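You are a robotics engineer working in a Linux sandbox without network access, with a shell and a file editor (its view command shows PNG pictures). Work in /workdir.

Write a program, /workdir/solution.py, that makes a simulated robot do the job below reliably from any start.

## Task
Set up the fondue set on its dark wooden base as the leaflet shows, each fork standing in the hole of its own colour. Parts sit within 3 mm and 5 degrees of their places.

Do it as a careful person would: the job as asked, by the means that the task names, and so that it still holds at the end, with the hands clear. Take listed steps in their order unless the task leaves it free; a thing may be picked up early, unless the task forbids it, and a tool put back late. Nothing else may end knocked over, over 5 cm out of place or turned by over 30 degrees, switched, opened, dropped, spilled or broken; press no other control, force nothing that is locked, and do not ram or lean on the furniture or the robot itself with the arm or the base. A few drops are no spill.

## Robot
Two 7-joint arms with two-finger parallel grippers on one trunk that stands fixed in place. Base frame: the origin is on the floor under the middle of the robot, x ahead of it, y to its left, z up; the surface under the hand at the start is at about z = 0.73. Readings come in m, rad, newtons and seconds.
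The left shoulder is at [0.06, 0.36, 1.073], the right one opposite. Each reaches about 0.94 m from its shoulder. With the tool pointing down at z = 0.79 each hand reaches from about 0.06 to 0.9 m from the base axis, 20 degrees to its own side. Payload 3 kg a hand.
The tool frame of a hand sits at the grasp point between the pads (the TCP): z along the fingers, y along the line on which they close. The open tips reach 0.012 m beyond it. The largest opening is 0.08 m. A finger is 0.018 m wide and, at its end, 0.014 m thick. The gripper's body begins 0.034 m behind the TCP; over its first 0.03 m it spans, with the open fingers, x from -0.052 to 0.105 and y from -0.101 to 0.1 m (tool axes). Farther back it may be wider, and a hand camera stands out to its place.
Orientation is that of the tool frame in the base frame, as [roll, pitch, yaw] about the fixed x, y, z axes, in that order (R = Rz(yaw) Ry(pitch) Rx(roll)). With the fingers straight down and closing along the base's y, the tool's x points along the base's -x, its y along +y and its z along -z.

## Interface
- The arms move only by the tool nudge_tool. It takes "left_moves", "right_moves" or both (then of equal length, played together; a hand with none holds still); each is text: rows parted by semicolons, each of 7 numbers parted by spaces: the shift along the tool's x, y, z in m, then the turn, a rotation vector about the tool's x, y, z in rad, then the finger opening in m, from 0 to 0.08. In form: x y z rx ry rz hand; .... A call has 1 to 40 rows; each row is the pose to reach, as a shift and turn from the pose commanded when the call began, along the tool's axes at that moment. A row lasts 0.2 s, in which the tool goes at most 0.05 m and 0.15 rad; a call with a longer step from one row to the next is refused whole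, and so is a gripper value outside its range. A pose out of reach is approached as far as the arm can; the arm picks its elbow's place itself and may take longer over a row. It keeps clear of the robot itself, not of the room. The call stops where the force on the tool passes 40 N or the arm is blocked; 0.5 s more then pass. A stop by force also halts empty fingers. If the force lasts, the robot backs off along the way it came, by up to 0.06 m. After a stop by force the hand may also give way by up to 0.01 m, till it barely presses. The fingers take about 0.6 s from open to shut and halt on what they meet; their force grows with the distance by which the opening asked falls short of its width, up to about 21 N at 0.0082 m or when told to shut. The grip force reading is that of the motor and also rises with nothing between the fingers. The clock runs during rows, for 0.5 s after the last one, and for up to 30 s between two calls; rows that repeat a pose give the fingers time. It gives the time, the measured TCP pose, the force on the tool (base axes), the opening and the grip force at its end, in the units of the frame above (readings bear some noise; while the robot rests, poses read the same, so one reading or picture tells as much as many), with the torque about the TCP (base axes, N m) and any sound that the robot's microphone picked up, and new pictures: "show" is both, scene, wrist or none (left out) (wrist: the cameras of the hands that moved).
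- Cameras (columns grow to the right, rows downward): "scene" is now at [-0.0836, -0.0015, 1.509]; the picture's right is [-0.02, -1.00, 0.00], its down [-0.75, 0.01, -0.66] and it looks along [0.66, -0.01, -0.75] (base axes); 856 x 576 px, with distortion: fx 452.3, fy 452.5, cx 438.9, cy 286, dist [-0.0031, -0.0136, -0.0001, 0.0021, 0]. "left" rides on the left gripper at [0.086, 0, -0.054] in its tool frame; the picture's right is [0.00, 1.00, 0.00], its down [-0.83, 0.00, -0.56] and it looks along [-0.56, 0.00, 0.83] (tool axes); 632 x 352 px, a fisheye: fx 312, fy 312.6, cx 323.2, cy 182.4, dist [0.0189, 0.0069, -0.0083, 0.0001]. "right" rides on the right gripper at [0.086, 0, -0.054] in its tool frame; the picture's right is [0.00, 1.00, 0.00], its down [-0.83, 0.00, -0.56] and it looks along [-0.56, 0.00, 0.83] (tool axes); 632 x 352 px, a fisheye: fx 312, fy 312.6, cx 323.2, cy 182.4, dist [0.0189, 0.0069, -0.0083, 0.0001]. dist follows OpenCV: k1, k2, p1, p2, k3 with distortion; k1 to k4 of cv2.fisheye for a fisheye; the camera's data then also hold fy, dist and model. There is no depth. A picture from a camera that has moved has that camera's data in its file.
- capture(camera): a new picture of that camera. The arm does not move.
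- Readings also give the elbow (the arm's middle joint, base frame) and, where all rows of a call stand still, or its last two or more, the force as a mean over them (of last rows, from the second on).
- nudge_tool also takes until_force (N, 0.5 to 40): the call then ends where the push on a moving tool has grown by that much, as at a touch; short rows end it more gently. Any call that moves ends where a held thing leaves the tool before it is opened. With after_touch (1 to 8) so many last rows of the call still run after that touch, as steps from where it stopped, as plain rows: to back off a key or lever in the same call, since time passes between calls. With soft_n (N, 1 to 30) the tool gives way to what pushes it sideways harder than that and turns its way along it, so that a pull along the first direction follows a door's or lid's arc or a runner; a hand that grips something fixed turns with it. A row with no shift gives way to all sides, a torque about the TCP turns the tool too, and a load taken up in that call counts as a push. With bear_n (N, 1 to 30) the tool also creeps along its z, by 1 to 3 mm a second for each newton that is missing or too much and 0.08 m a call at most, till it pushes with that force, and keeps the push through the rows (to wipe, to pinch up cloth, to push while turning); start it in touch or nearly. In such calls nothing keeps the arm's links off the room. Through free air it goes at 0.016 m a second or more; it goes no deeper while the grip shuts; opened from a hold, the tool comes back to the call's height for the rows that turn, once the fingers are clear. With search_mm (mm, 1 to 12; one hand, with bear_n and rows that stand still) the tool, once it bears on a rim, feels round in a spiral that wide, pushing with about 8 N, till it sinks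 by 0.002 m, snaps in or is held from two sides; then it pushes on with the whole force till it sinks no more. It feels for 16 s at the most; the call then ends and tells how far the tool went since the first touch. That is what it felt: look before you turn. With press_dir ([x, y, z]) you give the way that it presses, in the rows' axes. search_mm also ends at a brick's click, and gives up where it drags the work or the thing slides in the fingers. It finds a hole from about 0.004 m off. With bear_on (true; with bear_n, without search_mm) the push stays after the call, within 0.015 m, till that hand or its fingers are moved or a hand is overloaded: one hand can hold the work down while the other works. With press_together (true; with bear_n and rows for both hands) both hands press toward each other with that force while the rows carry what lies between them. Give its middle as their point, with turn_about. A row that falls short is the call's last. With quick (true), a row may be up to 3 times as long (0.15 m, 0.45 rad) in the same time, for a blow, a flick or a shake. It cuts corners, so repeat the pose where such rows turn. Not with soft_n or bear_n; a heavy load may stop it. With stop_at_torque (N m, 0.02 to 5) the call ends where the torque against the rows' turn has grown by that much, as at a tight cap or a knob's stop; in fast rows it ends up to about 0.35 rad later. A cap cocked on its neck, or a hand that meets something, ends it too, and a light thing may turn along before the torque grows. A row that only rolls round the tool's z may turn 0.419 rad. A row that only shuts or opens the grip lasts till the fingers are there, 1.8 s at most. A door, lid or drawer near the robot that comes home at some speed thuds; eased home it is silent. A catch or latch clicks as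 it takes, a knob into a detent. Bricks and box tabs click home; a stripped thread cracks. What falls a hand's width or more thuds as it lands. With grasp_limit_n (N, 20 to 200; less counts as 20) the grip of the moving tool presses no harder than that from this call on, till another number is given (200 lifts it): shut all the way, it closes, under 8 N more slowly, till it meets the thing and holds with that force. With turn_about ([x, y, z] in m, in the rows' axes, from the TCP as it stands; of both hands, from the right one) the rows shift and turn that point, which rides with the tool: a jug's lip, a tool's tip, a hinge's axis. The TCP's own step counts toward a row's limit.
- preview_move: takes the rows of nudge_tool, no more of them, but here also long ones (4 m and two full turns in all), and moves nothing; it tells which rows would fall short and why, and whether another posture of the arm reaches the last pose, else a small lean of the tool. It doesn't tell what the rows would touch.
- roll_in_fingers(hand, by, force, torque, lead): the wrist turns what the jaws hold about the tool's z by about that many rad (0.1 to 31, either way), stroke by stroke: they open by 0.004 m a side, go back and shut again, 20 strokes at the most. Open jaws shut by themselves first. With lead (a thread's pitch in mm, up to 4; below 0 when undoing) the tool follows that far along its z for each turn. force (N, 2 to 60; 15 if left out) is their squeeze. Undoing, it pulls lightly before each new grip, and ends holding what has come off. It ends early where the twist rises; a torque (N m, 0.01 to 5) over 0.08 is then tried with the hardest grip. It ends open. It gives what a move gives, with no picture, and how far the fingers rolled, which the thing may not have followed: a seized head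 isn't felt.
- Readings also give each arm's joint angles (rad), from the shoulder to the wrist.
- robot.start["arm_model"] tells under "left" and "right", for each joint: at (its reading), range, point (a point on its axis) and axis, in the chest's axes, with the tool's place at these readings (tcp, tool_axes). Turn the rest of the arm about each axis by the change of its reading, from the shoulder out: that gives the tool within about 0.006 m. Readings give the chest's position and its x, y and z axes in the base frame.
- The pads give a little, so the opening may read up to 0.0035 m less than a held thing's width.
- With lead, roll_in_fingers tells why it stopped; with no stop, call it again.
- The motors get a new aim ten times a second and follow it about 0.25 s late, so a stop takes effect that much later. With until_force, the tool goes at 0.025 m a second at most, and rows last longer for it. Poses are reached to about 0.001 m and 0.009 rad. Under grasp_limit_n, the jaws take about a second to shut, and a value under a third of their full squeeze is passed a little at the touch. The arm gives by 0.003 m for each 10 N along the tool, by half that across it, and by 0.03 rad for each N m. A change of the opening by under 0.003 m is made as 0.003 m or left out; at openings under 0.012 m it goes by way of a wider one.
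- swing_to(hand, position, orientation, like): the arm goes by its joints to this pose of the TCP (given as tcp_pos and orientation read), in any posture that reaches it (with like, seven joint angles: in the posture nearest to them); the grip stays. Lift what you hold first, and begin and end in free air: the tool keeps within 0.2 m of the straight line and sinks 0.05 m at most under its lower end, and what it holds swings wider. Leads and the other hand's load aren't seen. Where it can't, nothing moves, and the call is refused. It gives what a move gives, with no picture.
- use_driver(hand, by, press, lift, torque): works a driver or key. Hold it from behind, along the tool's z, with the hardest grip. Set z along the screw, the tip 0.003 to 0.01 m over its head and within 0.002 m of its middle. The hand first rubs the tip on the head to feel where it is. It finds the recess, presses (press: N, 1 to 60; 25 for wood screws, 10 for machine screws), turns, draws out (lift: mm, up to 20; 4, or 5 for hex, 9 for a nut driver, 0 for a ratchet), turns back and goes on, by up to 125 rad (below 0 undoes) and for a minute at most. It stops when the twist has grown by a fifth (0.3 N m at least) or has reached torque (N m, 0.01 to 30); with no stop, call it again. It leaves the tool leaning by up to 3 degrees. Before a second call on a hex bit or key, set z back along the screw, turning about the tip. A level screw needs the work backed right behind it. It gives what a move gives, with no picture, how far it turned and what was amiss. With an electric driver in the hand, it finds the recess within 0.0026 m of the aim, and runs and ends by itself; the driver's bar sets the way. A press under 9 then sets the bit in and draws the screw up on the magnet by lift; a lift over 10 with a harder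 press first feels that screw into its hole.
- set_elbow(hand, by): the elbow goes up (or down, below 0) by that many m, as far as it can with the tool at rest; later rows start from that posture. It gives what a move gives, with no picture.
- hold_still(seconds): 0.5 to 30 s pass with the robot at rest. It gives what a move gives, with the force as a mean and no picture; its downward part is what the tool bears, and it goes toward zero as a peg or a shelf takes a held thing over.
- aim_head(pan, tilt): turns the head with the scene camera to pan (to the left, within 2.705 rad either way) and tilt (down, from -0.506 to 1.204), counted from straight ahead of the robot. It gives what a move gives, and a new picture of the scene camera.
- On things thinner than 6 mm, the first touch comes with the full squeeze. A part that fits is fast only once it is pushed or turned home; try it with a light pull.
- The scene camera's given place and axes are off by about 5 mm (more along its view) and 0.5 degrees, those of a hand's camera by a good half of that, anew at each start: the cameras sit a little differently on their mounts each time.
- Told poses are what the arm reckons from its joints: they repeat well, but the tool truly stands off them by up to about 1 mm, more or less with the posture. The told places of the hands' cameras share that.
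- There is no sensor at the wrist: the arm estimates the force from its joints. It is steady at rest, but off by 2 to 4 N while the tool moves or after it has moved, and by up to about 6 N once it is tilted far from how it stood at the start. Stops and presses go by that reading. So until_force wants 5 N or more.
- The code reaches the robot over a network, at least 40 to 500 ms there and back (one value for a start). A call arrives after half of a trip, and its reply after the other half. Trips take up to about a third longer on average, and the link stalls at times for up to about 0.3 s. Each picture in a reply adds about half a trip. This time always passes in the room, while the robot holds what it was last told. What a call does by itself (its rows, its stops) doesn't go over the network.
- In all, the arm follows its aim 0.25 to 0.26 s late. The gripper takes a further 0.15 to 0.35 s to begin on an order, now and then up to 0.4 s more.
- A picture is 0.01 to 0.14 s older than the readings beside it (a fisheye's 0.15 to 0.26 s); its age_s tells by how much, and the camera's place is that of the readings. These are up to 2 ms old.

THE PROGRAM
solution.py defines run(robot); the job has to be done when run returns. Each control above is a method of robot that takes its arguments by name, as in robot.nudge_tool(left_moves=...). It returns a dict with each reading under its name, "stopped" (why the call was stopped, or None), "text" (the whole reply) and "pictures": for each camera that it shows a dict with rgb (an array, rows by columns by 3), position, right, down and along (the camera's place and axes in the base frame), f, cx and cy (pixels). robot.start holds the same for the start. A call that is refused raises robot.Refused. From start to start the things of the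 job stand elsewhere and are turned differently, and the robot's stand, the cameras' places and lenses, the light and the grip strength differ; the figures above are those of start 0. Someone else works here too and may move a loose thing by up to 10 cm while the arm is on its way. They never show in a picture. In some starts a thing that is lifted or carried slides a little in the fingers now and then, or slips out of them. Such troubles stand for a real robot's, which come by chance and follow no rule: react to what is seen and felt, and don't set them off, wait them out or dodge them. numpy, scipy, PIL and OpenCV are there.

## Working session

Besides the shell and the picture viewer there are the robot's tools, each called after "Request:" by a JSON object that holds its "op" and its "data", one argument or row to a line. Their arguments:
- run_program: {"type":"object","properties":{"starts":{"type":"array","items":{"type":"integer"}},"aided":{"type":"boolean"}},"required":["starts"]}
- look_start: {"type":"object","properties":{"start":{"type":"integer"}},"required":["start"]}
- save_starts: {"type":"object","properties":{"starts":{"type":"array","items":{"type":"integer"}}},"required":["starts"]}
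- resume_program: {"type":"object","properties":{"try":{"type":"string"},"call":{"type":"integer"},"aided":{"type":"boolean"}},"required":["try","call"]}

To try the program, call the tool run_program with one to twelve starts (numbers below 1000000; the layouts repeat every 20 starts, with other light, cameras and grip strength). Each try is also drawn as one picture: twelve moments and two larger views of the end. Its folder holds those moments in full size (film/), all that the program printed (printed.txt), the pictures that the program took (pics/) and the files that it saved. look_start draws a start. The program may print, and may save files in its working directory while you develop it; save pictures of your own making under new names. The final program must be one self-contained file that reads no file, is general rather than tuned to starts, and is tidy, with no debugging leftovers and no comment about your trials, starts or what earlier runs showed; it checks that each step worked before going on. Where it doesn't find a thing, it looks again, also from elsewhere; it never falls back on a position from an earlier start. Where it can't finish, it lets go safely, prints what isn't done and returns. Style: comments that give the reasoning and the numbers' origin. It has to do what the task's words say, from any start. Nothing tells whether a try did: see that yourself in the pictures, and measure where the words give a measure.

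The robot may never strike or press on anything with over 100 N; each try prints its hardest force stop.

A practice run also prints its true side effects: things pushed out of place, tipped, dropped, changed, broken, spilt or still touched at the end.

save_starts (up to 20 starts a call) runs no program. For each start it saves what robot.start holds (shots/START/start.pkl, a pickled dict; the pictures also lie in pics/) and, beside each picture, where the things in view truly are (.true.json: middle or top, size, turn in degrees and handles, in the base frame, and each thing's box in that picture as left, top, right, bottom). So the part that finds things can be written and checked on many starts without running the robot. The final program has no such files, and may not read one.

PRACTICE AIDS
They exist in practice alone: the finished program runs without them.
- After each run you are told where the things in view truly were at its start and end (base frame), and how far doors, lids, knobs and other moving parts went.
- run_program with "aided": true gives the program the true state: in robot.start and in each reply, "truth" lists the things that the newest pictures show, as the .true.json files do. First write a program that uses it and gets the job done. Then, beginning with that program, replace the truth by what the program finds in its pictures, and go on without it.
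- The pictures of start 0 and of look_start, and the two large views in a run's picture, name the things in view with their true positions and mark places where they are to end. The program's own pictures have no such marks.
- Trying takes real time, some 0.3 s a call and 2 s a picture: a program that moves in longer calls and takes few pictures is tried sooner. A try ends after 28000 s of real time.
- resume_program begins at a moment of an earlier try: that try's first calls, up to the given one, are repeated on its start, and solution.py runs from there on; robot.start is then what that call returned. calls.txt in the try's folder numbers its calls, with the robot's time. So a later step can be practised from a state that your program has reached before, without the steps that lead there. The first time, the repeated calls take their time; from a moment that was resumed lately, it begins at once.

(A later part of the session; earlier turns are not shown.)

```bash
cd /workdir && cat src/20_space.py src/30_kit.py
```

```text
# ---------------------------------------------------------------------------------------------
# The hands, and the room that they need
# ---------------------------------------------------------------------------------------------

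def fingers(opening):
    """Pad, slanted shank and root of both fingers, in the tool frame."""
    half = opening / 2
    left = [((-0.009, half, -0.012), (0.009, half + 0.014, 0.012)),
            ((-0.010, half + 0.002, -0.021), (0.010, half + 0.021, -0.012)),
            ((-0.010, half + 0.008, -0.034), (0.010, half + 0.027, -0.021))]
    return Solid(boxes=left + [((a[0], -b[1], a[2]), (b[0], -a[1], b[2])) for a, b in left])


def pad_outline(opening):
    """Edges of the black pads and of their white shanks, as the hand camera sees them. The sizes
    were fitted to pictures of many cameras, whose mounts' errors average out."""
    front, top, tip, seam, back = 0.00875, -0.00595, 0.009, 0.0092, 0.0141
    pieces = []
    for mirror in ((1, 1, 1), (1, -1, 1)):
        for a, b, outward, contrast, count in (
                ((front, seam, top + 0.002), (front, seam, tip - 0.002), Y, DARK_INSIDE, 14),
                ((0.007, seam - 0.001, top), (-0.007, seam - 0.001, top), Y, DARK_INSIDE, 10),
                ((front, 0.001, tip), (front, seam - 0.001, tip), Z, DARK_INSIDE, 8),
                ((front, seam + 0.001, tip), (front, back - 0.001, tip), Z, ANY, 3),
                ((front, 0.002, top), (front, seam - 0.001, top), -Z, ANY, 6),
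                ((front, back, top + 0.004), (front, back, tip - 0.002), Y, ANY, 10)):
            a, b = (np.add(p, opening / 2 * Y) * mirror for p in (a, b))
            pieces.append(line(a, b, outward * mirror, contrast, count))
    return Edges.join(pieces)


# The hand in its tool frame, measured in side views: the body; then the box on its back, the
# camera, its strut, and the arm's last link.
PALM = ((-0.024, -0.103, -0.112), (0.024, 0.103, -0.034))
HAND_SKIN = Solid([(0.046, 0.046, -0.20, -0.107)],
                  [PALM, ((-0.053, -0.018, -0.082), (-0.025, 0.018, -0.040)),
                   ((0.078, -0.017, -0.082), (0.112, 0.017, -0.046)),
                   ((0.024, -0.007, -0.098), (0.078, 0.007, -0.070))]).points(0.014)
# The hand camera's nominal place on the tool: it looks 34.2 degrees back toward the fingers.
CAMERA_MOUNT = Pose((0.086, 0, -0.054), rot(-0.5971 * Y) @ rot(np.pi / 2 * Z))

# The clearance that is ample, (sideways, below). The wrist's is large because the arm picks its
# elbow's place itself, which moves the wrist by a few cm.
AMPLE_FINGERS, AMPLE_HAND, AMPLE_WRIST = (0.0075, 0.003), (0.02, 0.012), (0.04, 0.04)
AMPLE_UNDER_WAY = (0.015, 0.015)


class HeightMap:
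    """How high the things on the table stand at each place. The hand always comes from above,
    so whatever is under a thing's top counts as solid. `clutter` is a second such map, of things
    whose heights are only guessed."""

    CELL = 0.0025
    ORIGIN = np.array([0.0, -1.0])
    SHAPE = (520, 800)

    def __init__(self, level, clutter=None):
        self.heights = np.full(self.SHAPE, level, np.float32)
        self.clutter = clutter or self
        self.grown = {}

    @classmethod
    def places(cls, z):
        xy = np.moveaxis(np.indices(cls.SHAPE), 0, -1) * cls.CELL + cls.ORIGIN
        return np.dstack([xy, np.full(cls.SHAPE, z)])

    @classmethod
    def cells(cls, points):
        return tuple(np.clip(((points[..., i] - float(cls.ORIGIN[i])) / cls.CELL + 0.5)
                             .astype(np.int32), 0, cls.SHAPE[i] - 1) for i in range(2))

    def add(self, points):
        """Raises the map to these surface points, which lie closer together than its cells."""
        np.maximum.at(self.heights, self.cells(points), points[:, 2].astype(np.float32))
        self.grown = {}

    def within(self, margin):
        """The map of the greatest heights within `margin`."""
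        radius = int(round(margin / self.CELL))
        if radius not in self.grown:
            disc = cv2.getStructuringElement(cv2.MORPH_ELLIPSE, (2 * radius + 1,) * 2)
            self.grown[radius] = cv2.dilate(self.heights, disc)
        return self.grown[radius]

    def gap(self, points, margin=0.0):
        """How far each set of points (..., n, 3) stands above everything within `margin`."""
        return np.min(points[..., 2] - self.within(margin)[self.cells(points)], -1)

    def room(self, points, ample):
        """Clearance of each set of points as a share of `ample`: 1 at most, and below 0 where
        they are inside something."""
        cells, (sideways, below) = self.cells(points), ample
        gaps = {share: np.min(points[..., 2] - self.within(share * sideways)[cells], -1)
                for share in (0.33, 0.67, 1.0)}
        return np.max([np.minimum(share, gap / below) for share, gap in gaps.items()], 0)


# ---------------------------------------------------------------------------------------------
# The arms
# ---------------------------------------------------------------------------------------------

DOWN = np.diag([-1.0, 1.0, -1.0])
FULL_OPENING = 0.08
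# Lengths from the arm model: TCP to the wrist's level, the wrist's sideways step, shoulder to
# elbow, elbow to wrist, and the angle by which the forearm's axis misses the elbow.
WRIST_BACK, WRIST_STEP, UPPER_ARM, FOREARM, FOREARM_SKEW = 0.207, 0.088, 0.3266, 0.3928, 0.2116
LONGEST_REACH = 0.708           # 11 mm short of the stretched arm
# Wrist and forearm, as the head camera shows them, are covered by balls of 52 mm radius. Their
# centres: (along the wrist's hinge toward the other arm, back along the forearm).
WRIST_BALLS = ((0, 0), (0.04, 0), (0.08, 0), (0.075, 0.06), (0.055, 0.12), (0.02, 0.18), (0, 0.24))
WRIST_DOME = 0.052 * np.concatenate([ring_points(np.sin(t), -np.cos(t), count)
                                     for t, count in ((0, 1), (0.5, 6), (1.0, 10), (1.5, 12))])


def tool_turn(yaw, lean=0.0):
    """Fingers down, camera behind them when seen along `yaw`; lean tips them away from it."""
    return rot(yaw * Z) @ rot(-lean * Y) @ DOWN


class Posture:
    """Where wrist and forearm stand for tool poses (p, R), with the elbow up."""

    def __init__(self, arm, p, R):
        z = R[..., 2]
        hub = p - WRIST_BACK * z
        outward = unit((hub - arm.shoulder) * [1, 1, 0])
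        forearm = unit(outward - 0.5 * Z)
        for _ in range(4):
            step = unit(forearm - np.sum(forearm * z, -1, keepdims=True) * z)
            wrist = hub - WRIST_STEP * step
            reach = np.linalg.norm(wrist - arm.shoulder, axis=-1, keepdims=True)
            ahead = (wrist - arm.shoulder) / reach
            up = unit(Z - ahead[..., 2:] * ahead)
            cosine = (FOREARM ** 2 + reach ** 2 - UPPER_ARM ** 2) / (2 * FOREARM * reach)
            slope = np.arccos(np.clip(cosine, -1, 1)) + FOREARM_SKEW
            forearm = np.cos(slope) * ahead - np.sin(slope) * up
        self.wrist, self.forearm, self.reach = wrist, forearm, reach[..., 0]
        self.hinge = -arm.mirror * np.cross(z, step)
        bend = (np.arccos(np.clip(np.sum(forearm * z, -1), -1, 1))
                * np.sign(np.sum(step * outward, -1)))
        # The last joint reads 0 with the camera toward the wrist; the two arms are mirrored.
        roll = arm.mirror * np.arctan2(np.sum(step * R[..., 1], -1), -np.sum(step * R[..., 0], -1))
        middle, half_range = np.mean(arm.roll_range), np.ptp(arm.roll_range) / 2
        self.roll = middle + wrap(roll - middle)
        # 1 is comfortable and 0 the limit: of the arm's length, of folding it (0.26 m), of the
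        # wrist coming straight (its two rolls then line up), and of the last joint's range.
        self.ease = np.minimum.reduce([
            (LONGEST_REACH - self.reach) / 0.03, (self.reach - 0.26) / 0.04,
            (bend - 0.25) / 0.2, (half_range - 0.25 - np.abs(self.roll - middle)) / 0.2,
            np.ones_like(self.reach)])

    def skin(self):
        """Points on the underside of the wrist and of the forearm's last 0.24 m."""
        centres = [self.wrist + a * self.hinge - b * self.forearm for a, b in WRIST_BALLS]
        points = np.stack(centres, -2)[..., None, :] + WRIST_DOME
        return points.reshape(*self.reach.shape, len(centres) * len(WRIST_DOME), 3).astype(np.float32)


def straight(poses, stride):
    """Rows that lead from pose to pose in even steps of at most `stride` m, or 5 rad for each m
    of it."""
    efforts = np.cumsum([0] + [max(np.linalg.norm(b.p - a.p), 1e-9,
                                   np.linalg.norm(rotvec(a.R.T @ b.R)) / 5) / stride
                               for a, b in zip(poses, poses[1:])])
    marks = np.interp(np.linspace(0, efforts[-1], int(efforts[-1]) + 2)[1:-1], efforts,
                      np.arange(len(poses)))
    return [poses[int(mark)].toward(poses[int(mark) + 1], mark % 1) for mark in marks] + [poses[-1]]


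class Trouble(Exception):
    """Something did not go as planned; the text says what."""


class Arm:
    """One arm with its hand camera. Every move is reckoned from the measured pose, so that the
    small steady gap between that and the commanded one drops out."""

    def __init__(self, robot, side):
        self.robot, self.side = robot, side
        self.mirror = -1 if side == "left" else 1
        start = robot.start
        model = start["arm_model"][side]
        self.shoulder = np.add(start["chest position"], model["point"][0])
        self.roll_range = model["range"][6]
        self.take_readings(start)
        self.opening = FULL_OPENING
        self.mount_error, self.mount_support = Pose(), 0.0

    def take_readings(self, reply):
        self.reply = reply
        angles = reply[self.side + "_orientation"]
        self.pose = Pose(reply[self.side + "_tcp_pos"],
                         Rotation.from_euler("xyz", angles).as_matrix())
        self.width = reply[self.side + "_gripper_width"]

    def run(self, poses, show=False, **options):
        """Plays these poses as rows. Tells whether a touch that was asked for ended them."""
        origin = self.pose
        while poses:
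            steps = [origin.inv() @ pose for pose in poses[:40]]
            turns = [rotvec(step.R) for step in steps]
            # A rotation vector flips at half a turn, so a call ends well before that.
            count = next((i for i, t in enumerate(turns) if np.linalg.norm(t) > 2.6), len(turns))
            rows = [" ".join(f"{v:.6f}" for v in (*step.p, *turn, self.opening))
                    for step, turn in zip(steps[:count], turns)]
            if show and count == len(poses):
                options["show"] = "wrist"
            reply = self.robot.nudge_tool(**{self.side + "_moves": ";".join(rows)}, **options)
            self.take_readings(reply)
            stopped = reply["stopped"] or ""
            if "as much as was asked" in stopped or "it sank" in stopped:
                return True
            if stopped or "out of reach" in reply["text"]:
                raise Trouble(stopped or f"the {self.side} arm fell short")
            origin, poses = poses[count - 1], poses[count:]
        return False

    def glide(self, goal, stride=0.015, show=False, **options):
        """A straight move at `stride` m a row. The arm follows 0.25 s late and a picture is as
        much older again, so two rows that stand still come before one."""
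        return self.run(straight([self.pose, goal], stride) + [goal] * (2 * show), show, **options)

    def set_opening(self, opening):
        if opening != self.opening:
            self.opening = opening
            self.run([self.pose] * 3)

    def holds(self, kind):
        return (self.opening == 0
                and abs(self.width - kind.grip_width) < min(0.003, kind.grip_width / 2))

    def view(self):
        """The hand camera's picture, from the last reply if it came with one."""
        picture = self.reply.get("pictures", {}).get(self.side)
        if picture is None:
            picture = self.robot.capture(camera=self.side)["pictures"][self.side]
        view = View(picture)
        self.pose = view.pose @ CAMERA_MOUNT.inv()
        view.pose, view.arm = view.pose @ self.mount_error, self
        view.screens = [(self.pose, fingers(self.width)), (self.pose, Solid(boxes=[PALM]))]
        return view

    def calibrate(self):
        """Finds how the camera sits on its mount from where it sees the wide open fingers, whose
        place is known. The try in which most of their outline agreed is kept."""
        view, pads = self.view(), pad_outline(self.width)
        view.pose, view.screens = CAMERA_MOUNT, []
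        # The mount is off by some 3 mm and 0.25 degrees, and more along the line of sight.
        guess = Guess(Pose(), [0.003, 0.003, 0.004, 0.004, 0.004, 0.004], CAMERA_MOUNT)
        fit = search([view], lambda eye: pads, guess)
        if fit.support > self.mount_support:
            self.mount_error = CAMERA_MOUNT.inv() @ fit.pose.inv() @ CAMERA_MOUNT
            self.mount_support = fit.support

    def score(self, heights, p, R, opening):
        """How well the arm can stand at many tool poses: the least of its ease and of the
        clearances of fingers, hand and wrist, each 1 where ample."""
        score = Posture(self, p, R).ease
        for skin, ample in ((fingers(opening).points(0.007), AMPLE_FINGERS),
                            (HAND_SKIN, AMPLE_HAND), (None, AMPLE_WRIST)):
            ok = score > 0
            points = Posture(self, p[ok], R[ok]).skin() if skin is None else carried(skin, p[ok], R[ok])
            score[ok] = np.minimum(score[ok], heights.room(points, ample))
        return score


# ---------------------------------------------------------------------------------------------
# The kit. Sizes were measured in close views and by touch. Each part's frame has its origin in
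# the middle of its underside and z along its axis; the base's x runs along its length.
# ---------------------------------------------------------------------------------------------

DECK, BLOCK_TOP, BOARD_THICKNESS = 0.020, 0.045, 0.009
FORK_HOLES = np.array([[x, y, BLOCK_TOP] for x in (-0.127, 0.127) for y in (0.05, 0.0, -0.05)])
LEG_HOLES = np.array([0.059 * heading(a) + DECK * Z for a in np.radians([90, 210, 330])])
PAINT_RADIUS, FORK_HOLE_RADIUS, LEG_HOLE_RADIUS, RECESS_RADIUS = 0.013, 0.006, 0.0041, 0.029
# Against the wood, brass has less blue for its green, the red enamel less green for its red, and
# paper more blue for its red.
GOLD_INSIDE, RED_INSIDE, PALE_INSIDE = unit([[0, -0.6, 1], [-0.5, 1, 0.3], [0.4, 0, -1]])
FINE = 0.002                    # spacing of the points that fill the height map

# The base lies in a nest of battens on the parts board, which also bears the racks and rails.
BOARD = ((-0.42, -0.093, -BOARD_THICKNESS), (0.42, 0.217, 0.0))
BLOCKS = (((-0.145, -0.075, 0), (-0.109, 0.075, BLOCK_TOP)),
          ((0.109, -0.075, 0), (0.145, 0.075, BLOCK_TOP)))
FORK_RACK = ((0.167, 0.139, 0), (0.413, 0.165, 0.030))
LEG_RACK = ((-0.158, 0.149, 0), (-0.032, 0.175, 0.011))
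FIXTURES = Solid(boxes=[
    BOARD, *BLOCKS, FORK_RACK, LEG_RACK, ((-0.145, -0.075, 0), (0.145, 0.075, DECK)),
    ((-0.155, -0.085, 0), (0.155, 0.085, 0.006)),
    ((-0.369, -0.088, 0), (-0.361, 0.052, 0.008)), ((-0.299, -0.088, 0), (-0.291, 0.052, 0.008))])
FIXTURE_SURFACE = FIXTURES.points(FINE)
FORK_SLOTS = np.array([[0.185 + 0.042 * i, 0.152, 0.0] for i in range(6)])
LEG_SLOTS = np.array([[-0.05 - 0.045 * i, 0.162, 0.003] for i in range(3)])

BASE_MARKS = Edges.join(
    [circle(PAINT_RADIUS, BLOCK_TOP, BRIGHT_INSIDE, 24, hole) for hole in FORK_HOLES]
    + [circle(FORK_HOLE_RADIUS, BLOCK_TOP, DARK_INSIDE, 16, hole) for hole in FORK_HOLES]
    + [circle(LEG_HOLE_RADIUS, DECK, DARK_INSIDE, 16, hole) for hole in LEG_HOLES])


def base_marks(eye):
    """The paint rings and holes, which give the base's pose finely from close by."""
    return BASE_MARKS


def base_outline(eye):
    """What shows of the base and its board from afar; it tells their two ends apart."""
    return Edges.join([BASE_MARKS, box_outline(*BOARD, eye, ANY, 0.02)]
                      + [box_outline(*block, eye, DARK_INSIDE, 0.01) for block in BLOCKS])


# The leaflet is a sheet that leans back on two ribs and a foot plate; y points to its reader.
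LEAFLET_HALF, LEAFLET_DEPTH, LEAFLET_HEIGHT, LEAFLET_RIDGE = 0.21, 0.0965, 0.265, -0.0575
LEAFLET = Solid(boxes=[
    ((-LEAFLET_HALF, np.interp(z, (0, LEAFLET_HEIGHT), (-LEAFLET_DEPTH, LEAFLET_RIDGE - 0.004)), z),
     (LEAFLET_HALF, np.interp(z, (0, LEAFLET_HEIGHT), (LEAFLET_DEPTH, LEAFLET_RIDGE)),
      z + LEAFLET_HEIGHT / 20)) for z in np.arange(20) * LEAFLET_HEIGHT / 20])
LEAFLET_SURFACE = LEAFLET.points(FINE)


def leaflet_outline(eye):
    """The sheet's top and sides, and its foot (from the front) or the plate's (from behind)."""
    top, front, back = (np.array([0, y, z]) for y, z in (
        (LEAFLET_RIDGE, LEAFLET_HEIGHT), (LEAFLET_DEPTH, 0), (-LEAFLET_DEPTH, 0.002)))
    side, from_behind = LEAFLET_HALF * X, eye[1] < 0
    foot = back if from_behind else front
    pieces = [line(top - side, top + side, Z, PALE_INSIDE, 40),
              line(foot - side, foot + side, -Z, PALE_INSIDE, 40)]
    for end in (side, -side):
        pieces.append(line(top + end, front + end, end, PALE_INSIDE, 20))
        pieces.append(line(back + end, front + end, end, PALE_INSIDE, 12 * from_behind))
    return Edges.join(pieces)


GREY = (0.6, 1.5)               # blue over red of a colourless thing in any light; wood has 0.5


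class Kind(Solid):
    """A sort of part: its shape, its look and how it is held."""

    shape = ()                  # tubes, and boxes if any
    circles = ()                # (radius, height) of those that show from afar
    patch = ()                  # (radius, height) of circles on which its colour is read
    blueness = (0.0, np.inf)    # the range of its blue as a share of its red
    stands_at = 0.0             # how far over the board it is laid out
    period = 0.0                # the turn after which it looks and fits the same; 0 if round
    grip_radius = 0.0           # where the TCP stands: 0 on the axis, else astride a wall
    grip_height = 0.0
    grip_width = 0.0
    opening = FULL_OPENING
    most_lean = np.radians(45)
    over_flange = False         # whether the finger tips stand just above a part of it
    sink = 0.0                  # how far it goes into what holds it

    def __init__(self):
        super().__init__(*self.shape)
        self.name = type(self).__name__.lower()
        self.surface, self.skin = self.points(FINE), self.points(0.008)
        self.height, self.radius = self.surface[:, 2].max(), self.tubes[:, 1].max()
        self.patch_points = np.concatenate([ring_points(r, z, 24) for r, z in self.patch])

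    def edges(self, eye):
        """The edges of its body, for a camera at `eye`."""
        raise NotImplementedError

    def marks(self, eye):
        """Further edges, which tell how a round body is turned."""
        return []

    def unhidden(self, pieces, eye):
        edges = Edges.join(pieces)
        return edges.only(~self.hides(edges.points, eye))

    def outline(self, eye):
        return self.unhidden(self.edges(eye) + self.marks(eye), eye)

    def marks_seen(self, view, pose):
        """Evidence for the turn: the points of its marks that lie on edges of the picture, less
        the third of all those in sight that would do so by chance."""
        edges, normals, _ = edges_in_sight(view, lambda eye: self.unhidden(self.marks(eye), eye), pose)
        score = score_edges(view, view.project(pose(edges.points)), normals, edges.contrast, 1.5)
        return (score - 0.33) * len(normals)

    def shows(self, view, fit):
        """Whether a fit is one of this part, by its edges and by its colour."""
        if fit.support < 0.45 or fit.in_view < 0.25:
            return False
        colours = view.colours(fit.pose(self.patch_points))
        if len(colours) == 0:
            return True
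        red, _, blue = np.median(colours, 0) + 1
        return self.blueness[0] < blue / red < self.blueness[1]

    def grips(self):
        """Tool poses in the part's frame; turned about the part's axis they give all others."""
        grips = []
        for lean in np.radians(np.arange(-45, 46, 7.5)):
            # A leaning finger's corner reaches lower than its tip.
            rise = (0.009 * abs(np.sin(lean)) + 0.012 * (np.cos(lean) - 1)) * self.over_flange
            grips += [Pose((0, y, self.grip_height + rise), tool_turn(0, lean))
                      for y in {self.grip_radius, -self.grip_radius}
                      if abs(lean) < self.most_lean + 1e-6]
        return grips

    def can_grip(self, p, R):
        return np.ones(p.shape[:-1], bool)


class Cup(Kind):
    shape = ([(0.025, 0.028, 0.0, 0.036), (0.0, 0.025, 0.0, 0.003)],)
    circles = ((0.025, 0.036), (0.028, 0.036))
    patch, blueness = ((0.008, 0.0355), (0.016, 0.0355)), GREY
    grip_height, grip_width, opening, sink = 0.030, 0.056, 0.076, 0.0105

    def edges(self, eye):
        # The polished wall mirrors the wood around it; only the bright lip stands out.
        return [circle(0.025, 0.0356, DARK_INSIDE, 64), circle(0.028, 0.0349, BRIGHT_INSIDE, 64)]


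class Crown(Kind):
    shape = ([(0.0, 0.024, 0.0, 0.006), (0.0, 0.029, 0.006, 0.010), (0.0105, 0.0145, 0.010, 0.024)],)
    circles = ((0.029, 0.009), (0.0105, 0.024))
    patch, blueness = ((0.017, 0.010), (0.026, 0.010)), (0.0, 0.72)
    period = np.pi / 6
    grip_height, grip_width, opening, sink = 0.0245, 0.029, 0.052, 0.006
    most_lean, over_flange = np.radians(30), True
    DOTS = Edges.join([circle(0.0025, 0.010, DARK_INSIDE, 8, 0.022 * heading(a))
                       for a in np.radians(np.arange(0, 360, 30))])

    def edges(self, eye):
        return [rim(0.0288, 0.009, 1, 1, eye, GOLD_INSIDE), rim(0.0288, 0.0067, 1, -1, eye, GOLD_INSIDE),
                circle(0.01075, 0.0235, DARK_INSIDE, 32)]

    def marks(self, eye):
        return [self.DOTS]


class Leg(Kind):
    shape = ([(0.0, 0.00375, 0.0, 0.087), (0.0, 0.0073, 0.008, 0.079)],)
    patch = ((0.0073, 0.03), (0.0073, 0.055))
    grip_height, grip_width, opening, sink = 0.069, 0.0146, 0.030, 0.008

    def edges(self, eye):
        return [flanks(0.0073, 0.010, 0.077, eye, DARK_INSIDE, 24),
                rim(0.0073, 0.008, 1, -1, eye, DARK_INSIDE, count=32),
                rim(0.0073, 0.079, 1, 1, eye, DARK_INSIDE, ANY, count=32)]


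class Ring(Kind):
    shape = ([(0.047, 0.071, 0.0, 0.009)],)
    circles = ((0.071, 0.006), (0.047, 0.006))
    patch, blueness = ((0.052, 0.009), (0.066, 0.009)), GREY
    stands_at = 0.008
    period = 2 * np.pi / 3
    grip_radius, grip_height, grip_width, opening, sink = 0.059, 0.009, 0.0245, 0.044, 0.0095
    most_lean = np.radians(22.5)
    HOLES = Edges.join([circle(0.0045, 0.009, ANY, 20, hole) for hole in LEG_HOLES])

    def edges(self, eye):
        return [rim(r, z, wall, face, eye, DARK_INSIDE, count=72)
                for r, wall in ((0.071, 1), (0.047, -1))
                for z, face in ((0.0086, 1), (0.0005, -1))]

    def marks(self, eye):
        return [self.HOLES]

    def can_grip(self, p, R):
        """Between the holes, so that the pins come up clear of the fingers."""
        return np.linalg.norm(p[..., None, :2] - LEG_HOLES[:, :2], axis=-1).min(-1) > 0.02


class Pot(Kind):
    shape = ([(0.0712, 0.0745, 0.024, 0.079), (0.0, 0.069, 0.013, 0.024), (0.0, 0.046, 0.0, 0.013)],
             [((-0.019, 0.070, 0.058), (0.019, 0.091, 0.0652)),
              ((-0.019, -0.091, 0.058), (0.019, -0.070, 0.0652))])
    circles = ((0.071, 0.079), (0.0745, 0.079))
    patch, blueness = ((0.04, 0.079), (0.06, 0.079)), GREY
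    period = np.pi
    grip_radius, grip_height, grip_width, opening, sink = 0.073, 0.068, 0.004, 0.030, 0.0065
    most_lean = np.radians(22.5)

    def edges(self, eye):
        return [circle(0.071, 0.0778, -RED_INSIDE, 120), fillet(0.0744, 0.0795, 1, 0.0024, eye, count=120),
                flanks(0.0744, 0.025, 0.070, eye, count=16),
                fillet(0.0744, 0.009, -1, 0.015, eye, count=120)]

    def marks(self, eye):
        # The boxes above are the handles' cores; their skins lie 1 mm further out, rounded.
        handles = Edges.join([box_outline(low - 0.001, high + 0.001, eye, HC, 0.0015, 0.0042)
                              for low, high in self.boxes])
        return [handles.only(np.abs(handles.points[:, 1]) > 0.078)]

    def can_grip(self, p, R):
        """Beside a handle, and with the camera on that side, so that it sees the handle."""
        beside = np.abs(p[..., 0])
        return (beside > 0.034) & (beside < 0.064) & (R[..., 0, 0] * p[..., 0] < 0)


HC=ANY
class Collar(Kind):
    shape = ([(0.040, 0.070, 0.0, 0.005), (0.040, 0.076, 0.005, 0.008), (0.040, 0.043, 0.008, 0.024)],)
    circles = ((0.076, 0.007), (0.040, 0.024))
    patch, blueness = ((0.055, 0.008), (0.069, 0.008)), GREY
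    grip_radius, grip_height, grip_width, opening, sink = 0.0415, 0.0225, 0.004, 0.026, 0.0065
    most_lean, over_flange = np.radians(22.5), True

    def edges(self, eye):
        return [rim(0.076, 0.008, 1, 1, eye, count=96), rim(0.076, 0.006, 1, -1, eye, count=96),
                rim(0.043, 0.0235, 1, 1, eye, crease=ANY), circle(0.0399, 0.0235)]


class Fork(Kind):
    shape = ([(0.0, 0.0052, 0.0, 0.088), (0.0, 0.002, 0.088, 0.165)],
             [((-0.004, -0.0004, 0.165), (0.004, 0.0004, 0.194))])
    patch = ((0.0053, 0.05), (0.0053, 0.075))
    period = np.pi
    grip_height, grip_width, opening, sink = 0.177, 0.008, 0.022, 0.035
    # The head is a Y of 2 mm wire: two short branches, then the tines.
    WIRES = [(Pose((x * side, 0, z), rot(slant * side * Y)), z0, z1) for side in (-1, 1)
             for x, z, slant, z0, z1 in ((0, 0.166, 0.4, 0.003, 0.007), (0.0031, 0.174, 0, 0.002, 0.012))]

    def edges(self, eye):
        head = [flanks(0.0009, z0, z1, pose.inv()(eye), count=4).placed(pose)
                for pose, z0, z1 in self.WIRES]
        # The handle's end is seen only over a hole, whose own rim has the opposite contrast.
        return [flanks(0.0052, 0.003, 0.085, eye, count=20),
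                rim(0.0049, 0.0, 1, -1, eye, BRIGHT_INSIDE, count=32),
                rim(0.0053, 0.088, 1, 1, eye, crease=BRIGHT_INSIDE, count=40),
                flanks(0.002, 0.1, 0.16, eye, count=12), Edges.join(head)]

    def can_grip(self, p, R):
        """Across both tines, which keeps it from turning."""
        return np.abs(R[..., 0, 1]) > 0.999


CUP, CROWN, LEG, RING, POT, COLLAR, FORK = Cup(), Crown(), Leg(), Ring(), Pot(), Collar(), Fork()
```

```bash
cd /workdir && cat src/40_table.py src/50_moves.py
```

```text
# ---------------------------------------------------------------------------------------------
# Finding things, and what is known of the table
# ---------------------------------------------------------------------------------------------

TABLE_LEVEL = 0.73              # as given; the base's fit then tells it more finely


def slopes(view, z):
    """The picture redrawn on the height map's cells, as if all that it shows lay at height z:
    for each colour, the slope of its logarithm, as a complex number."""
    pixels = view.project(HeightMap.places(z))
    shade = np.log(view.read(pixels) + 25)
    return (cv2.Sobel(shade, -1, 0, 1) + 1j * cv2.Sobel(shade, -1, 1, 0)) * view.frames(pixels)[..., None]


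def peaks(scores, count):
    """The cells of the highest peaks that stand at least 2 cm apart."""
    cells = np.argwhere((scores >= cv2.dilate(scores, np.ones((17, 17)))) & (scores > 0))
    return [tuple(cell) for cell in cells[np.argsort(-scores[tuple(cells.T)])[:count]]]


def cell_place(cell, z):
    return np.append(HeightMap.ORIGIN + np.multiply(cell, HeightMap.CELL), z)


def roundness(view, circles, level):
    """For each cell, how well the picture's edges run round it on these circles (radius, height
    over `level`)."""
    votes = 0
    for radius, z in circles:
        slope = slopes(view, level + z)
        # Squaring a slope doubles its angle, so it counts the same whichever side is lighter.
        edges = np.sum(slope ** 2, -1) / (np.sum(np.abs(slope) ** 2, -1) + 0.5)
        offsets = grid(*[(radius + 0.008, HeightMap.CELL)] * 2) @ [1, 1j]
        band = np.exp(-0.5 * ((np.abs(offsets) - radius) / 0.002) ** 2)
        ring = band / band.sum() * np.exp(2j * np.angle(offsets))
        votes += (cv2.filter2D(edges.real.astype(np.float32), -1, ring.real)
                  + cv2.filter2D(edges.imag.astype(np.float32), -1, ring.imag))
    return votes


def base_guesses(view):
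    """Poses at which six round marks lie like the base's paint rings."""
    level = TABLE_LEVEL + BOARD_THICKNESS
    marks = roundness(view, [(PAINT_RADIUS, BLOCK_TOP), (FORK_HOLE_RADIUS, BLOCK_TOP)], level)
    marks = cv2.dilate(marks, np.ones((3, 3)))
    yaws, scores = np.radians(np.arange(0, 180, 2)), []
    for yaw in yaws:
        steps = np.round(FORK_HOLES @ rot(yaw * Z).T / HeightMap.CELL).astype(int)[:, :2]
        scores.append(sum(np.roll(marks, -step, (0, 1)) for step in steps))
    scores = np.array(scores)
    return [upright(cell_place(cell, level), yaws[np.argmax(scores[:, cell[0], cell[1]])] + end)
            for cell in peaks(scores.max(0), 3) for end in (0, np.pi)]


def find_base(view):
    """The best fit of base and board anywhere in a picture from afar."""
    return max((search([view], base_outline, Guess(pose, [0.006, 0.006, 0.006, 0, 0, 0.02]))
                for pose in base_guesses(view)), key=lambda fit: fit.support)


def find_leaflet(view, base):
    """The leaflet stands along the side of the board that bears the racks, facing it."""
    side = BOARD[1][1] + LEAFLET_DEPTH + 0.01
    guesses = [Guess(base @ upright((x, side, -BOARD_THICKNESS), np.pi), [0.04, 0.02, 0, 0, 0, 0.05])
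               for x in np.linspace(-0.3, 0.3, 7)]
    return max((search([view], leaflet_outline, guess) for guess in guesses),
               key=lambda fit: fit.support * fit.in_view).pose


def fit_loose(view, kind, pose, shift, tilt):
    """Fits a part that stands near `pose`, turned any way about its axis."""
    def guess(pose, sigma):
        # The top is what shows best, so a tilt is counted about that.
        return Guess(pose, sigma, pose @ Pose(kind.height * Z))

    fit = search([view], lambda eye: kind.unhidden(kind.edges(eye), eye),
                 guess(pose, [shift, shift, 0.004, tilt, tilt, 0]))
    if kind.period:
        # Steps of 1 mm at its rim, which is two or three pixels in a close view.
        turns = np.arange(-kind.period / 2, kind.period / 2, 0.001 / kind.radius)
        turned = max((fit.pose @ upright((0, 0, 0), turn) for turn in turns),
                     key=lambda pose: kind.marks_seen(view, pose))
        fit = search([view], kind.outline, guess(turned, [0.002, 0.002, 0.002, 0.03, 0.03, 0.04]))
    return fit


def hue(colours):
    """Where colours (..., 3) lie on the colour wheel, as unit vectors."""
    return unit(colours @ np.array([[1, -0.5, -0.5], [0, 0.866, -0.866]]).T)


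class Part:
    """One part. Its pose is in the base's frame, and None while it is held or not found."""

    def __init__(self, kind, pose=None):
        self.kind, self.pose = kind, pose
        self.name = kind.name
        self.seat, self.rests_in = None, None

    @property
    def aim(self):
        """The seat, moved most of the way to where the part that takes it was seen to stand."""
        below = self.rests_in
        if below is None or not below.seated:
            return self.seat
        return self.seat.shifted(0.7 * (below.pose.p - below.seat.p) * (1, 1, 0))

    @property
    def seated(self):
        """Whether it was last seen in its seat, with a third to spare of the 3 mm and 5 degrees
        that the job allows."""
        if self.pose is None or self.seat is None:
            return False
        off = self.seat.inv() @ self.pose
        turn = wrap(off.yaw, self.kind.period) if self.kind.period else 0
        return (np.linalg.norm(off(self.kind.height / 2 * Z) - self.kind.height / 2 * Z) < 0.002
                and np.hypot(off.tilt, turn) < np.radians(3.3))


class Table:
    """The base's pose, and all else relative to it, so that a better look at the base sets the
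    rest right as well."""

    def __init__(self, base, leaflet):
        self.base, self.leaflet = base, base.inv() @ leaflet
        self.parts = []
        self.clutter = np.zeros((0, 3))

    def of(self, kind):
        return [part for part in self.parts if part.kind is kind]

    def standing(self, but=None):
        return [part for part in self.parts if part.pose is not None and part is not but]

    def screens(self, but=None):
        """What may hide things from a camera, without the part or the FIXTURES looked at."""
        return ([(self.base, FIXTURES)] * (but is not FIXTURES) + [(self.base @ self.leaflet, LEAFLET)]
                + [(self.base @ part.pose, part.kind) for part in self.standing(but)])

    def heights(self, but=None):
        level = self.base.p[2] - BOARD_THICKNESS
        heights = HeightMap(level, HeightMap(level))
        heights.add(self.base(np.concatenate(
            [FIXTURE_SURFACE, self.leaflet(LEAFLET_SURFACE)]
            + [part.pose(part.kind.surface) for part in self.standing(but)])))
        heights.clutter.add(self.base(self.clutter))
        return heights

    def note_clutter(self, view):
        """Clear edges round the board that no known thing explains are taken as the rims of
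        other things, up to 45 mm high. The wood's grain stays under the threshold."""
        level = self.base.p[2] - BOARD_THICKNESS
        floor = HeightMap.places(level)
        local = self.base.inv()(floor)[..., :2]
        outside = np.max(np.maximum(BOARD[0][:2] - local, local - BOARD[1][:2]), -1)
        bare = (outside > 0) & (outside < 0.25)
        bare[bare] = view.behind(self.screens()).sees(floor[bare])
        bare = cv2.erode(bare.astype(np.uint8), np.ones((9, 9))) > 0
        rims = floor[bare & (np.sum(np.abs(slopes(view, level)) ** 2, -1) > 0.5)]
        sight = view.pose.p - rims
        self.clutter = self.base.inv()(np.concatenate(
            [rims + z * sight / sight[:, 2:] for z in (0.015, 0.03, 0.045)]))

    def is_free(self, part, pose):
        """Whether the middle of a part at this pose would be outside all that is known."""
        middle = pose(part.kind.height / 2 * Z)
        in_leaflet = np.all(np.abs(self.leaflet.inv()(middle)[:2]) < (LEAFLET_HALF, LEAFLET_DEPTH))
        in_base = np.all(np.abs(middle[:2]) < BLOCKS[1][1][:2])
        return not (in_leaflet or in_base or any(
            np.linalg.norm((other.pose.p - middle)[:2]) < max(other.kind.radius, part.kind.radius)
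            for other in self.standing(part)))

    def find(self, view, part):
        """Searches the whole picture for a round part; notes its pose and tells if it is there."""
        kind, view = part.kind, view.behind(self.screens(part))
        level, best = self.base.p[2] + kind.stands_at, None
        for cell in peaks(roundness(view, kind.circles, level), 8):
            pose = upright(cell_place(cell, level))
            if self.is_free(part, self.base.inv() @ pose):
                fit = fit_loose(view, kind, pose, 0.004, 0.12)
                if kind.shows(view, fit) and (best is None or fit.support > best.support):
                    best = fit
        if best:
            part.pose = self.base.inv() @ best.pose
        return best is not None


# ---------------------------------------------------------------------------------------------
# Choosing grips, viewpoints and routes
# ---------------------------------------------------------------------------------------------

TURNS = np.radians(np.arange(0, 360, 7.5))
STAND_OFF = 0.07                # from here, over its grip, the camera sees the whole of a part


def stack(poses):
    return np.array([pose.p for pose in poses]), np.array([pose.R for pose in poses])


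def stand_off(kind, pose, tool):
    """The way out of a grip on a part at `pose`: along the part's axis till the tips are 4 mm
    over its top, then straight up."""
    along = kind.height - kind.grip_height + 0.016
    clear = tool.shifted(along * pose.axis)
    return clear, clear.shifted((STAND_OFF - along) * Z)


class Grips:
    """All grips on a kind of part at one pose, by style and by turn about its axis: whether
    they are possible for an arm (score over 0), and how good they are (merit)."""

    def __init__(self, arm, heights, kind, pose):
        self.arm, self.kind, self.pose = arm, kind, pose
        self.local = [[upright((0, 0, 0), turn) @ grip for turn in TURNS] for grip in kind.grips()]
        p, R = (np.array(a) for a in zip(*map(stack, self.local)))
        self.allowed = kind.can_grip(p, R)
        p, R = pose(p), pose.R @ R
        posture = Posture(arm, p + STAND_OFF * pose.axis, R)
        self.score = np.minimum(arm.score(heights, p, R, kind.opening), posture.ease)
        # Best are an upright hand that needs little moving, and fingers clear of clutter.
        tips = carried(fingers(kind.opening).points(0.007), p, R)
        amid_clutter = np.mean(tips[..., 2] < heights.clutter.within(0.005)[heights.cells(tips)], -1)
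        turn = np.arccos(np.clip((np.sum(R * arm.pose.R, (-1, -2)) - 1) / 2, -1, 1))
        way = np.minimum(np.linalg.norm((p - arm.pose.p)[..., :2], axis=-1), 0.1)
        self.merit = (0.15 * self.score - 0.25 * np.arccos(np.clip(-R[..., 2, 2], -1, 1))
                      - 0.03 * np.abs(posture.roll) - 0.02 * turn - 0.3 * way - np.sqrt(amid_clutter))


class Transfer:
    """The best way for one arm to take a part from one pose to another with a single grip."""

    def __init__(self, source, target):
        kind, self.arm = source.kind, source.arm
        turn = TURNS[None, :] - TURNS[:, None]
        fits = np.abs(wrap(turn, kind.period)) < 1e-3 if kind.period else True
        score = np.minimum(source.score[:, :, None], target.score[:, None, :])
        score = np.where(source.allowed[:, :, None] & fits, score, -1)
        merit = np.where(score > 0, score + source.merit[:, :, None] + target.merit[:, None, :], -9)
        best = style, i, j = np.unravel_index(np.argmax(merit), merit.shape)
        self.score, self.merit = score[best], merit[best]
        self.grip = source.local[style][i]
        self.target = target.pose @ upright((0, 0, 0), turn[i, j])


def plan_transfer(arms, heights, kind, source, target, stages):
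    """A transfer straight to the target or, where no grip suits both ends well, to that one of
    the `stages` from which the best second one leads there."""
    def grips(pose):
        return [Grips(arm, heights, kind, pose) for arm in arms]

    def best(sources, targets):
        return max(map(Transfer, sources, targets), key=lambda transfer: transfer.merit)

    sources, targets = grips(source), grips(target)
    plan = best(sources, targets)
    # A second handling has its own risk, so it must gain a third of the ample room.
    worth = plan.score + 0.33
    for stage in stages:
        if worth > 0.6:
            break
        stops = grips(stage)
        first = best(sources, stops)
        if first.score > worth:
            second = best(grips(first.target), targets)
            if second.score > worth:
                plan, worth = first, min(first.score, second.score)
    if plan.score <= 0:
        raise Trouble(f"no grip on the {kind.name} has room and reach")
    return plan


def plan_viewpoint(arms, heights, target, distance):
    """The arm and tool pose whose camera has a free view of a point from this distance."""
    R = np.array([tool_turn(yaw, lean) for yaw in TURNS[::2] for lean in np.radians([0, 15, 30])])
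    along = R @ CAMERA_MOUNT.axis
    p = target - distance * along - R @ CAMERA_MOUNT.p
    sight = target - np.linspace(0.06, distance, 40)[:, None] * along[:, None]
    options = []
    for arm in arms:
        score = np.minimum(arm.score(heights, p, R, FULL_OPENING), heights.gap(sight, 0.01) / 0.01)
        merit = (score - 0.05 * np.abs(Posture(arm, p, R).roll) - 0.3 * along[:, 2]
                 - 0.3 * np.linalg.norm(p - arm.pose.p, axis=1))
        options += [(merit[i], arm, Pose(p[i], R[i])) for i in np.flatnonzero(score > 0.3)]
    if not options:
        raise Trouble("no hand camera can get a view there")
    return max(options, key=lambda option: option[0])[1:]


def turning(arm, start, goal):
    """The tool's orientation as a function of the share of the way, and the whole angle. The
    lean and the turn about the vertical are blended apart, and the turn goes the way round
    that keeps the last joint within its range."""
    leans, yaws, rolls = [], [], []
    for pose in (start, goal):
        lean, away = swing(-Z, pose.axis), pose.p - arm.shoulder
        leans.append(rotvec(lean))
        yaws.append(Pose(R=lean.T @ pose.R @ DOWN).yaw)
        rolls.append(np.arctan2(away[1], away[0]) - arm.mirror * Posture(arm, pose.p, pose.R).roll)
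    lean, turn = leans[1] - leans[0], rolls[1] - rolls[0]
    turn += wrap(yaws[1] - yaws[0] - turn)
    return (lambda t: rot(leans[0] + t * lean) @ rot((yaws[0] + t * turn) * Z) @ DOWN,
            abs(turn) + np.linalg.norm(lean))


def plan_route(arm, heights, goal, load=None):
    """Rows that take the tool up, across and down to `goal`, no higher than the things on the
    way demand, and round them where that is shorter. `load` is a held part's skin, in the tool
    frame."""
    start = arm.pose
    orientation, angle = turning(arm, start, goal)
    skin = np.concatenate([HAND_SKIN, fingers(arm.width).points(0.01)] + [load] * (load is not None))
    aside = unit(np.cross(Z, goal.p - start.p))
    corners = [(start.p + goal.p) / 2] + [start.p + share * (goal.p - start.p) + offset * aside
                                          for share in (0.05, 0.5, 0.95)
                                          for offset in (-0.2, -0.13, -0.07, 0.07, 0.13, 0.2)]
    routes = []
    for corner in corners:
        way = np.array([start.p, corner, goal.p])
        lengths = np.cumsum([1e-9, *np.linalg.norm(np.diff(way, axis=0), axis=1)])
        t = np.linspace(0, 1, int(max(lengths[-1] / 0.012, angle / 0.06)) + 2)
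        p = np.column_stack([np.interp(t * lengths[-1], lengths, c) for c in way.T])
        R = np.array([orientation(share) for share in t])
        body, wrist = carried(skin, p, R), Posture(arm, p, R).skin()
        lack = np.max([below - layer.gap(points, sideways) for layer, points, (sideways, below) in (
            (heights, body, AMPLE_UNDER_WAY), (heights.clutter, body, AMPLE_UNDER_WAY),
            (heights, wrist, AMPLE_WRIST))], 0)
        # Each point is as high as its neighbours need, and the way rises and falls just once.
        z = np.pad(p[:, 2] + np.maximum(lack, 0), 1, "edge")
        z = np.max([z[:-2], z[1:-1], z[2:]], 0)
        p[:, 2] = np.minimum(np.maximum.accumulate(z), np.maximum.accumulate(z[::-1])[::-1])
        ease = Posture(arm, p, R).ease.min()
        cost = lengths[-1] + 3 * p[:, 2].max() - 0.2 * ease + 5 * (ease < -0.2)
        routes.append((cost, ease, [start, *map(Pose, p, R), goal]))
    _, ease, poses = min(routes, key=lambda route: route[0])
    if ease < -0.3:
        raise Trouble(f"the {arm.side} arm has no way there within its reach")
    # Rows of 25 mm are an easy pace, at which corners are cut by a few mm only.
    return straight(poses, 0.025)
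```

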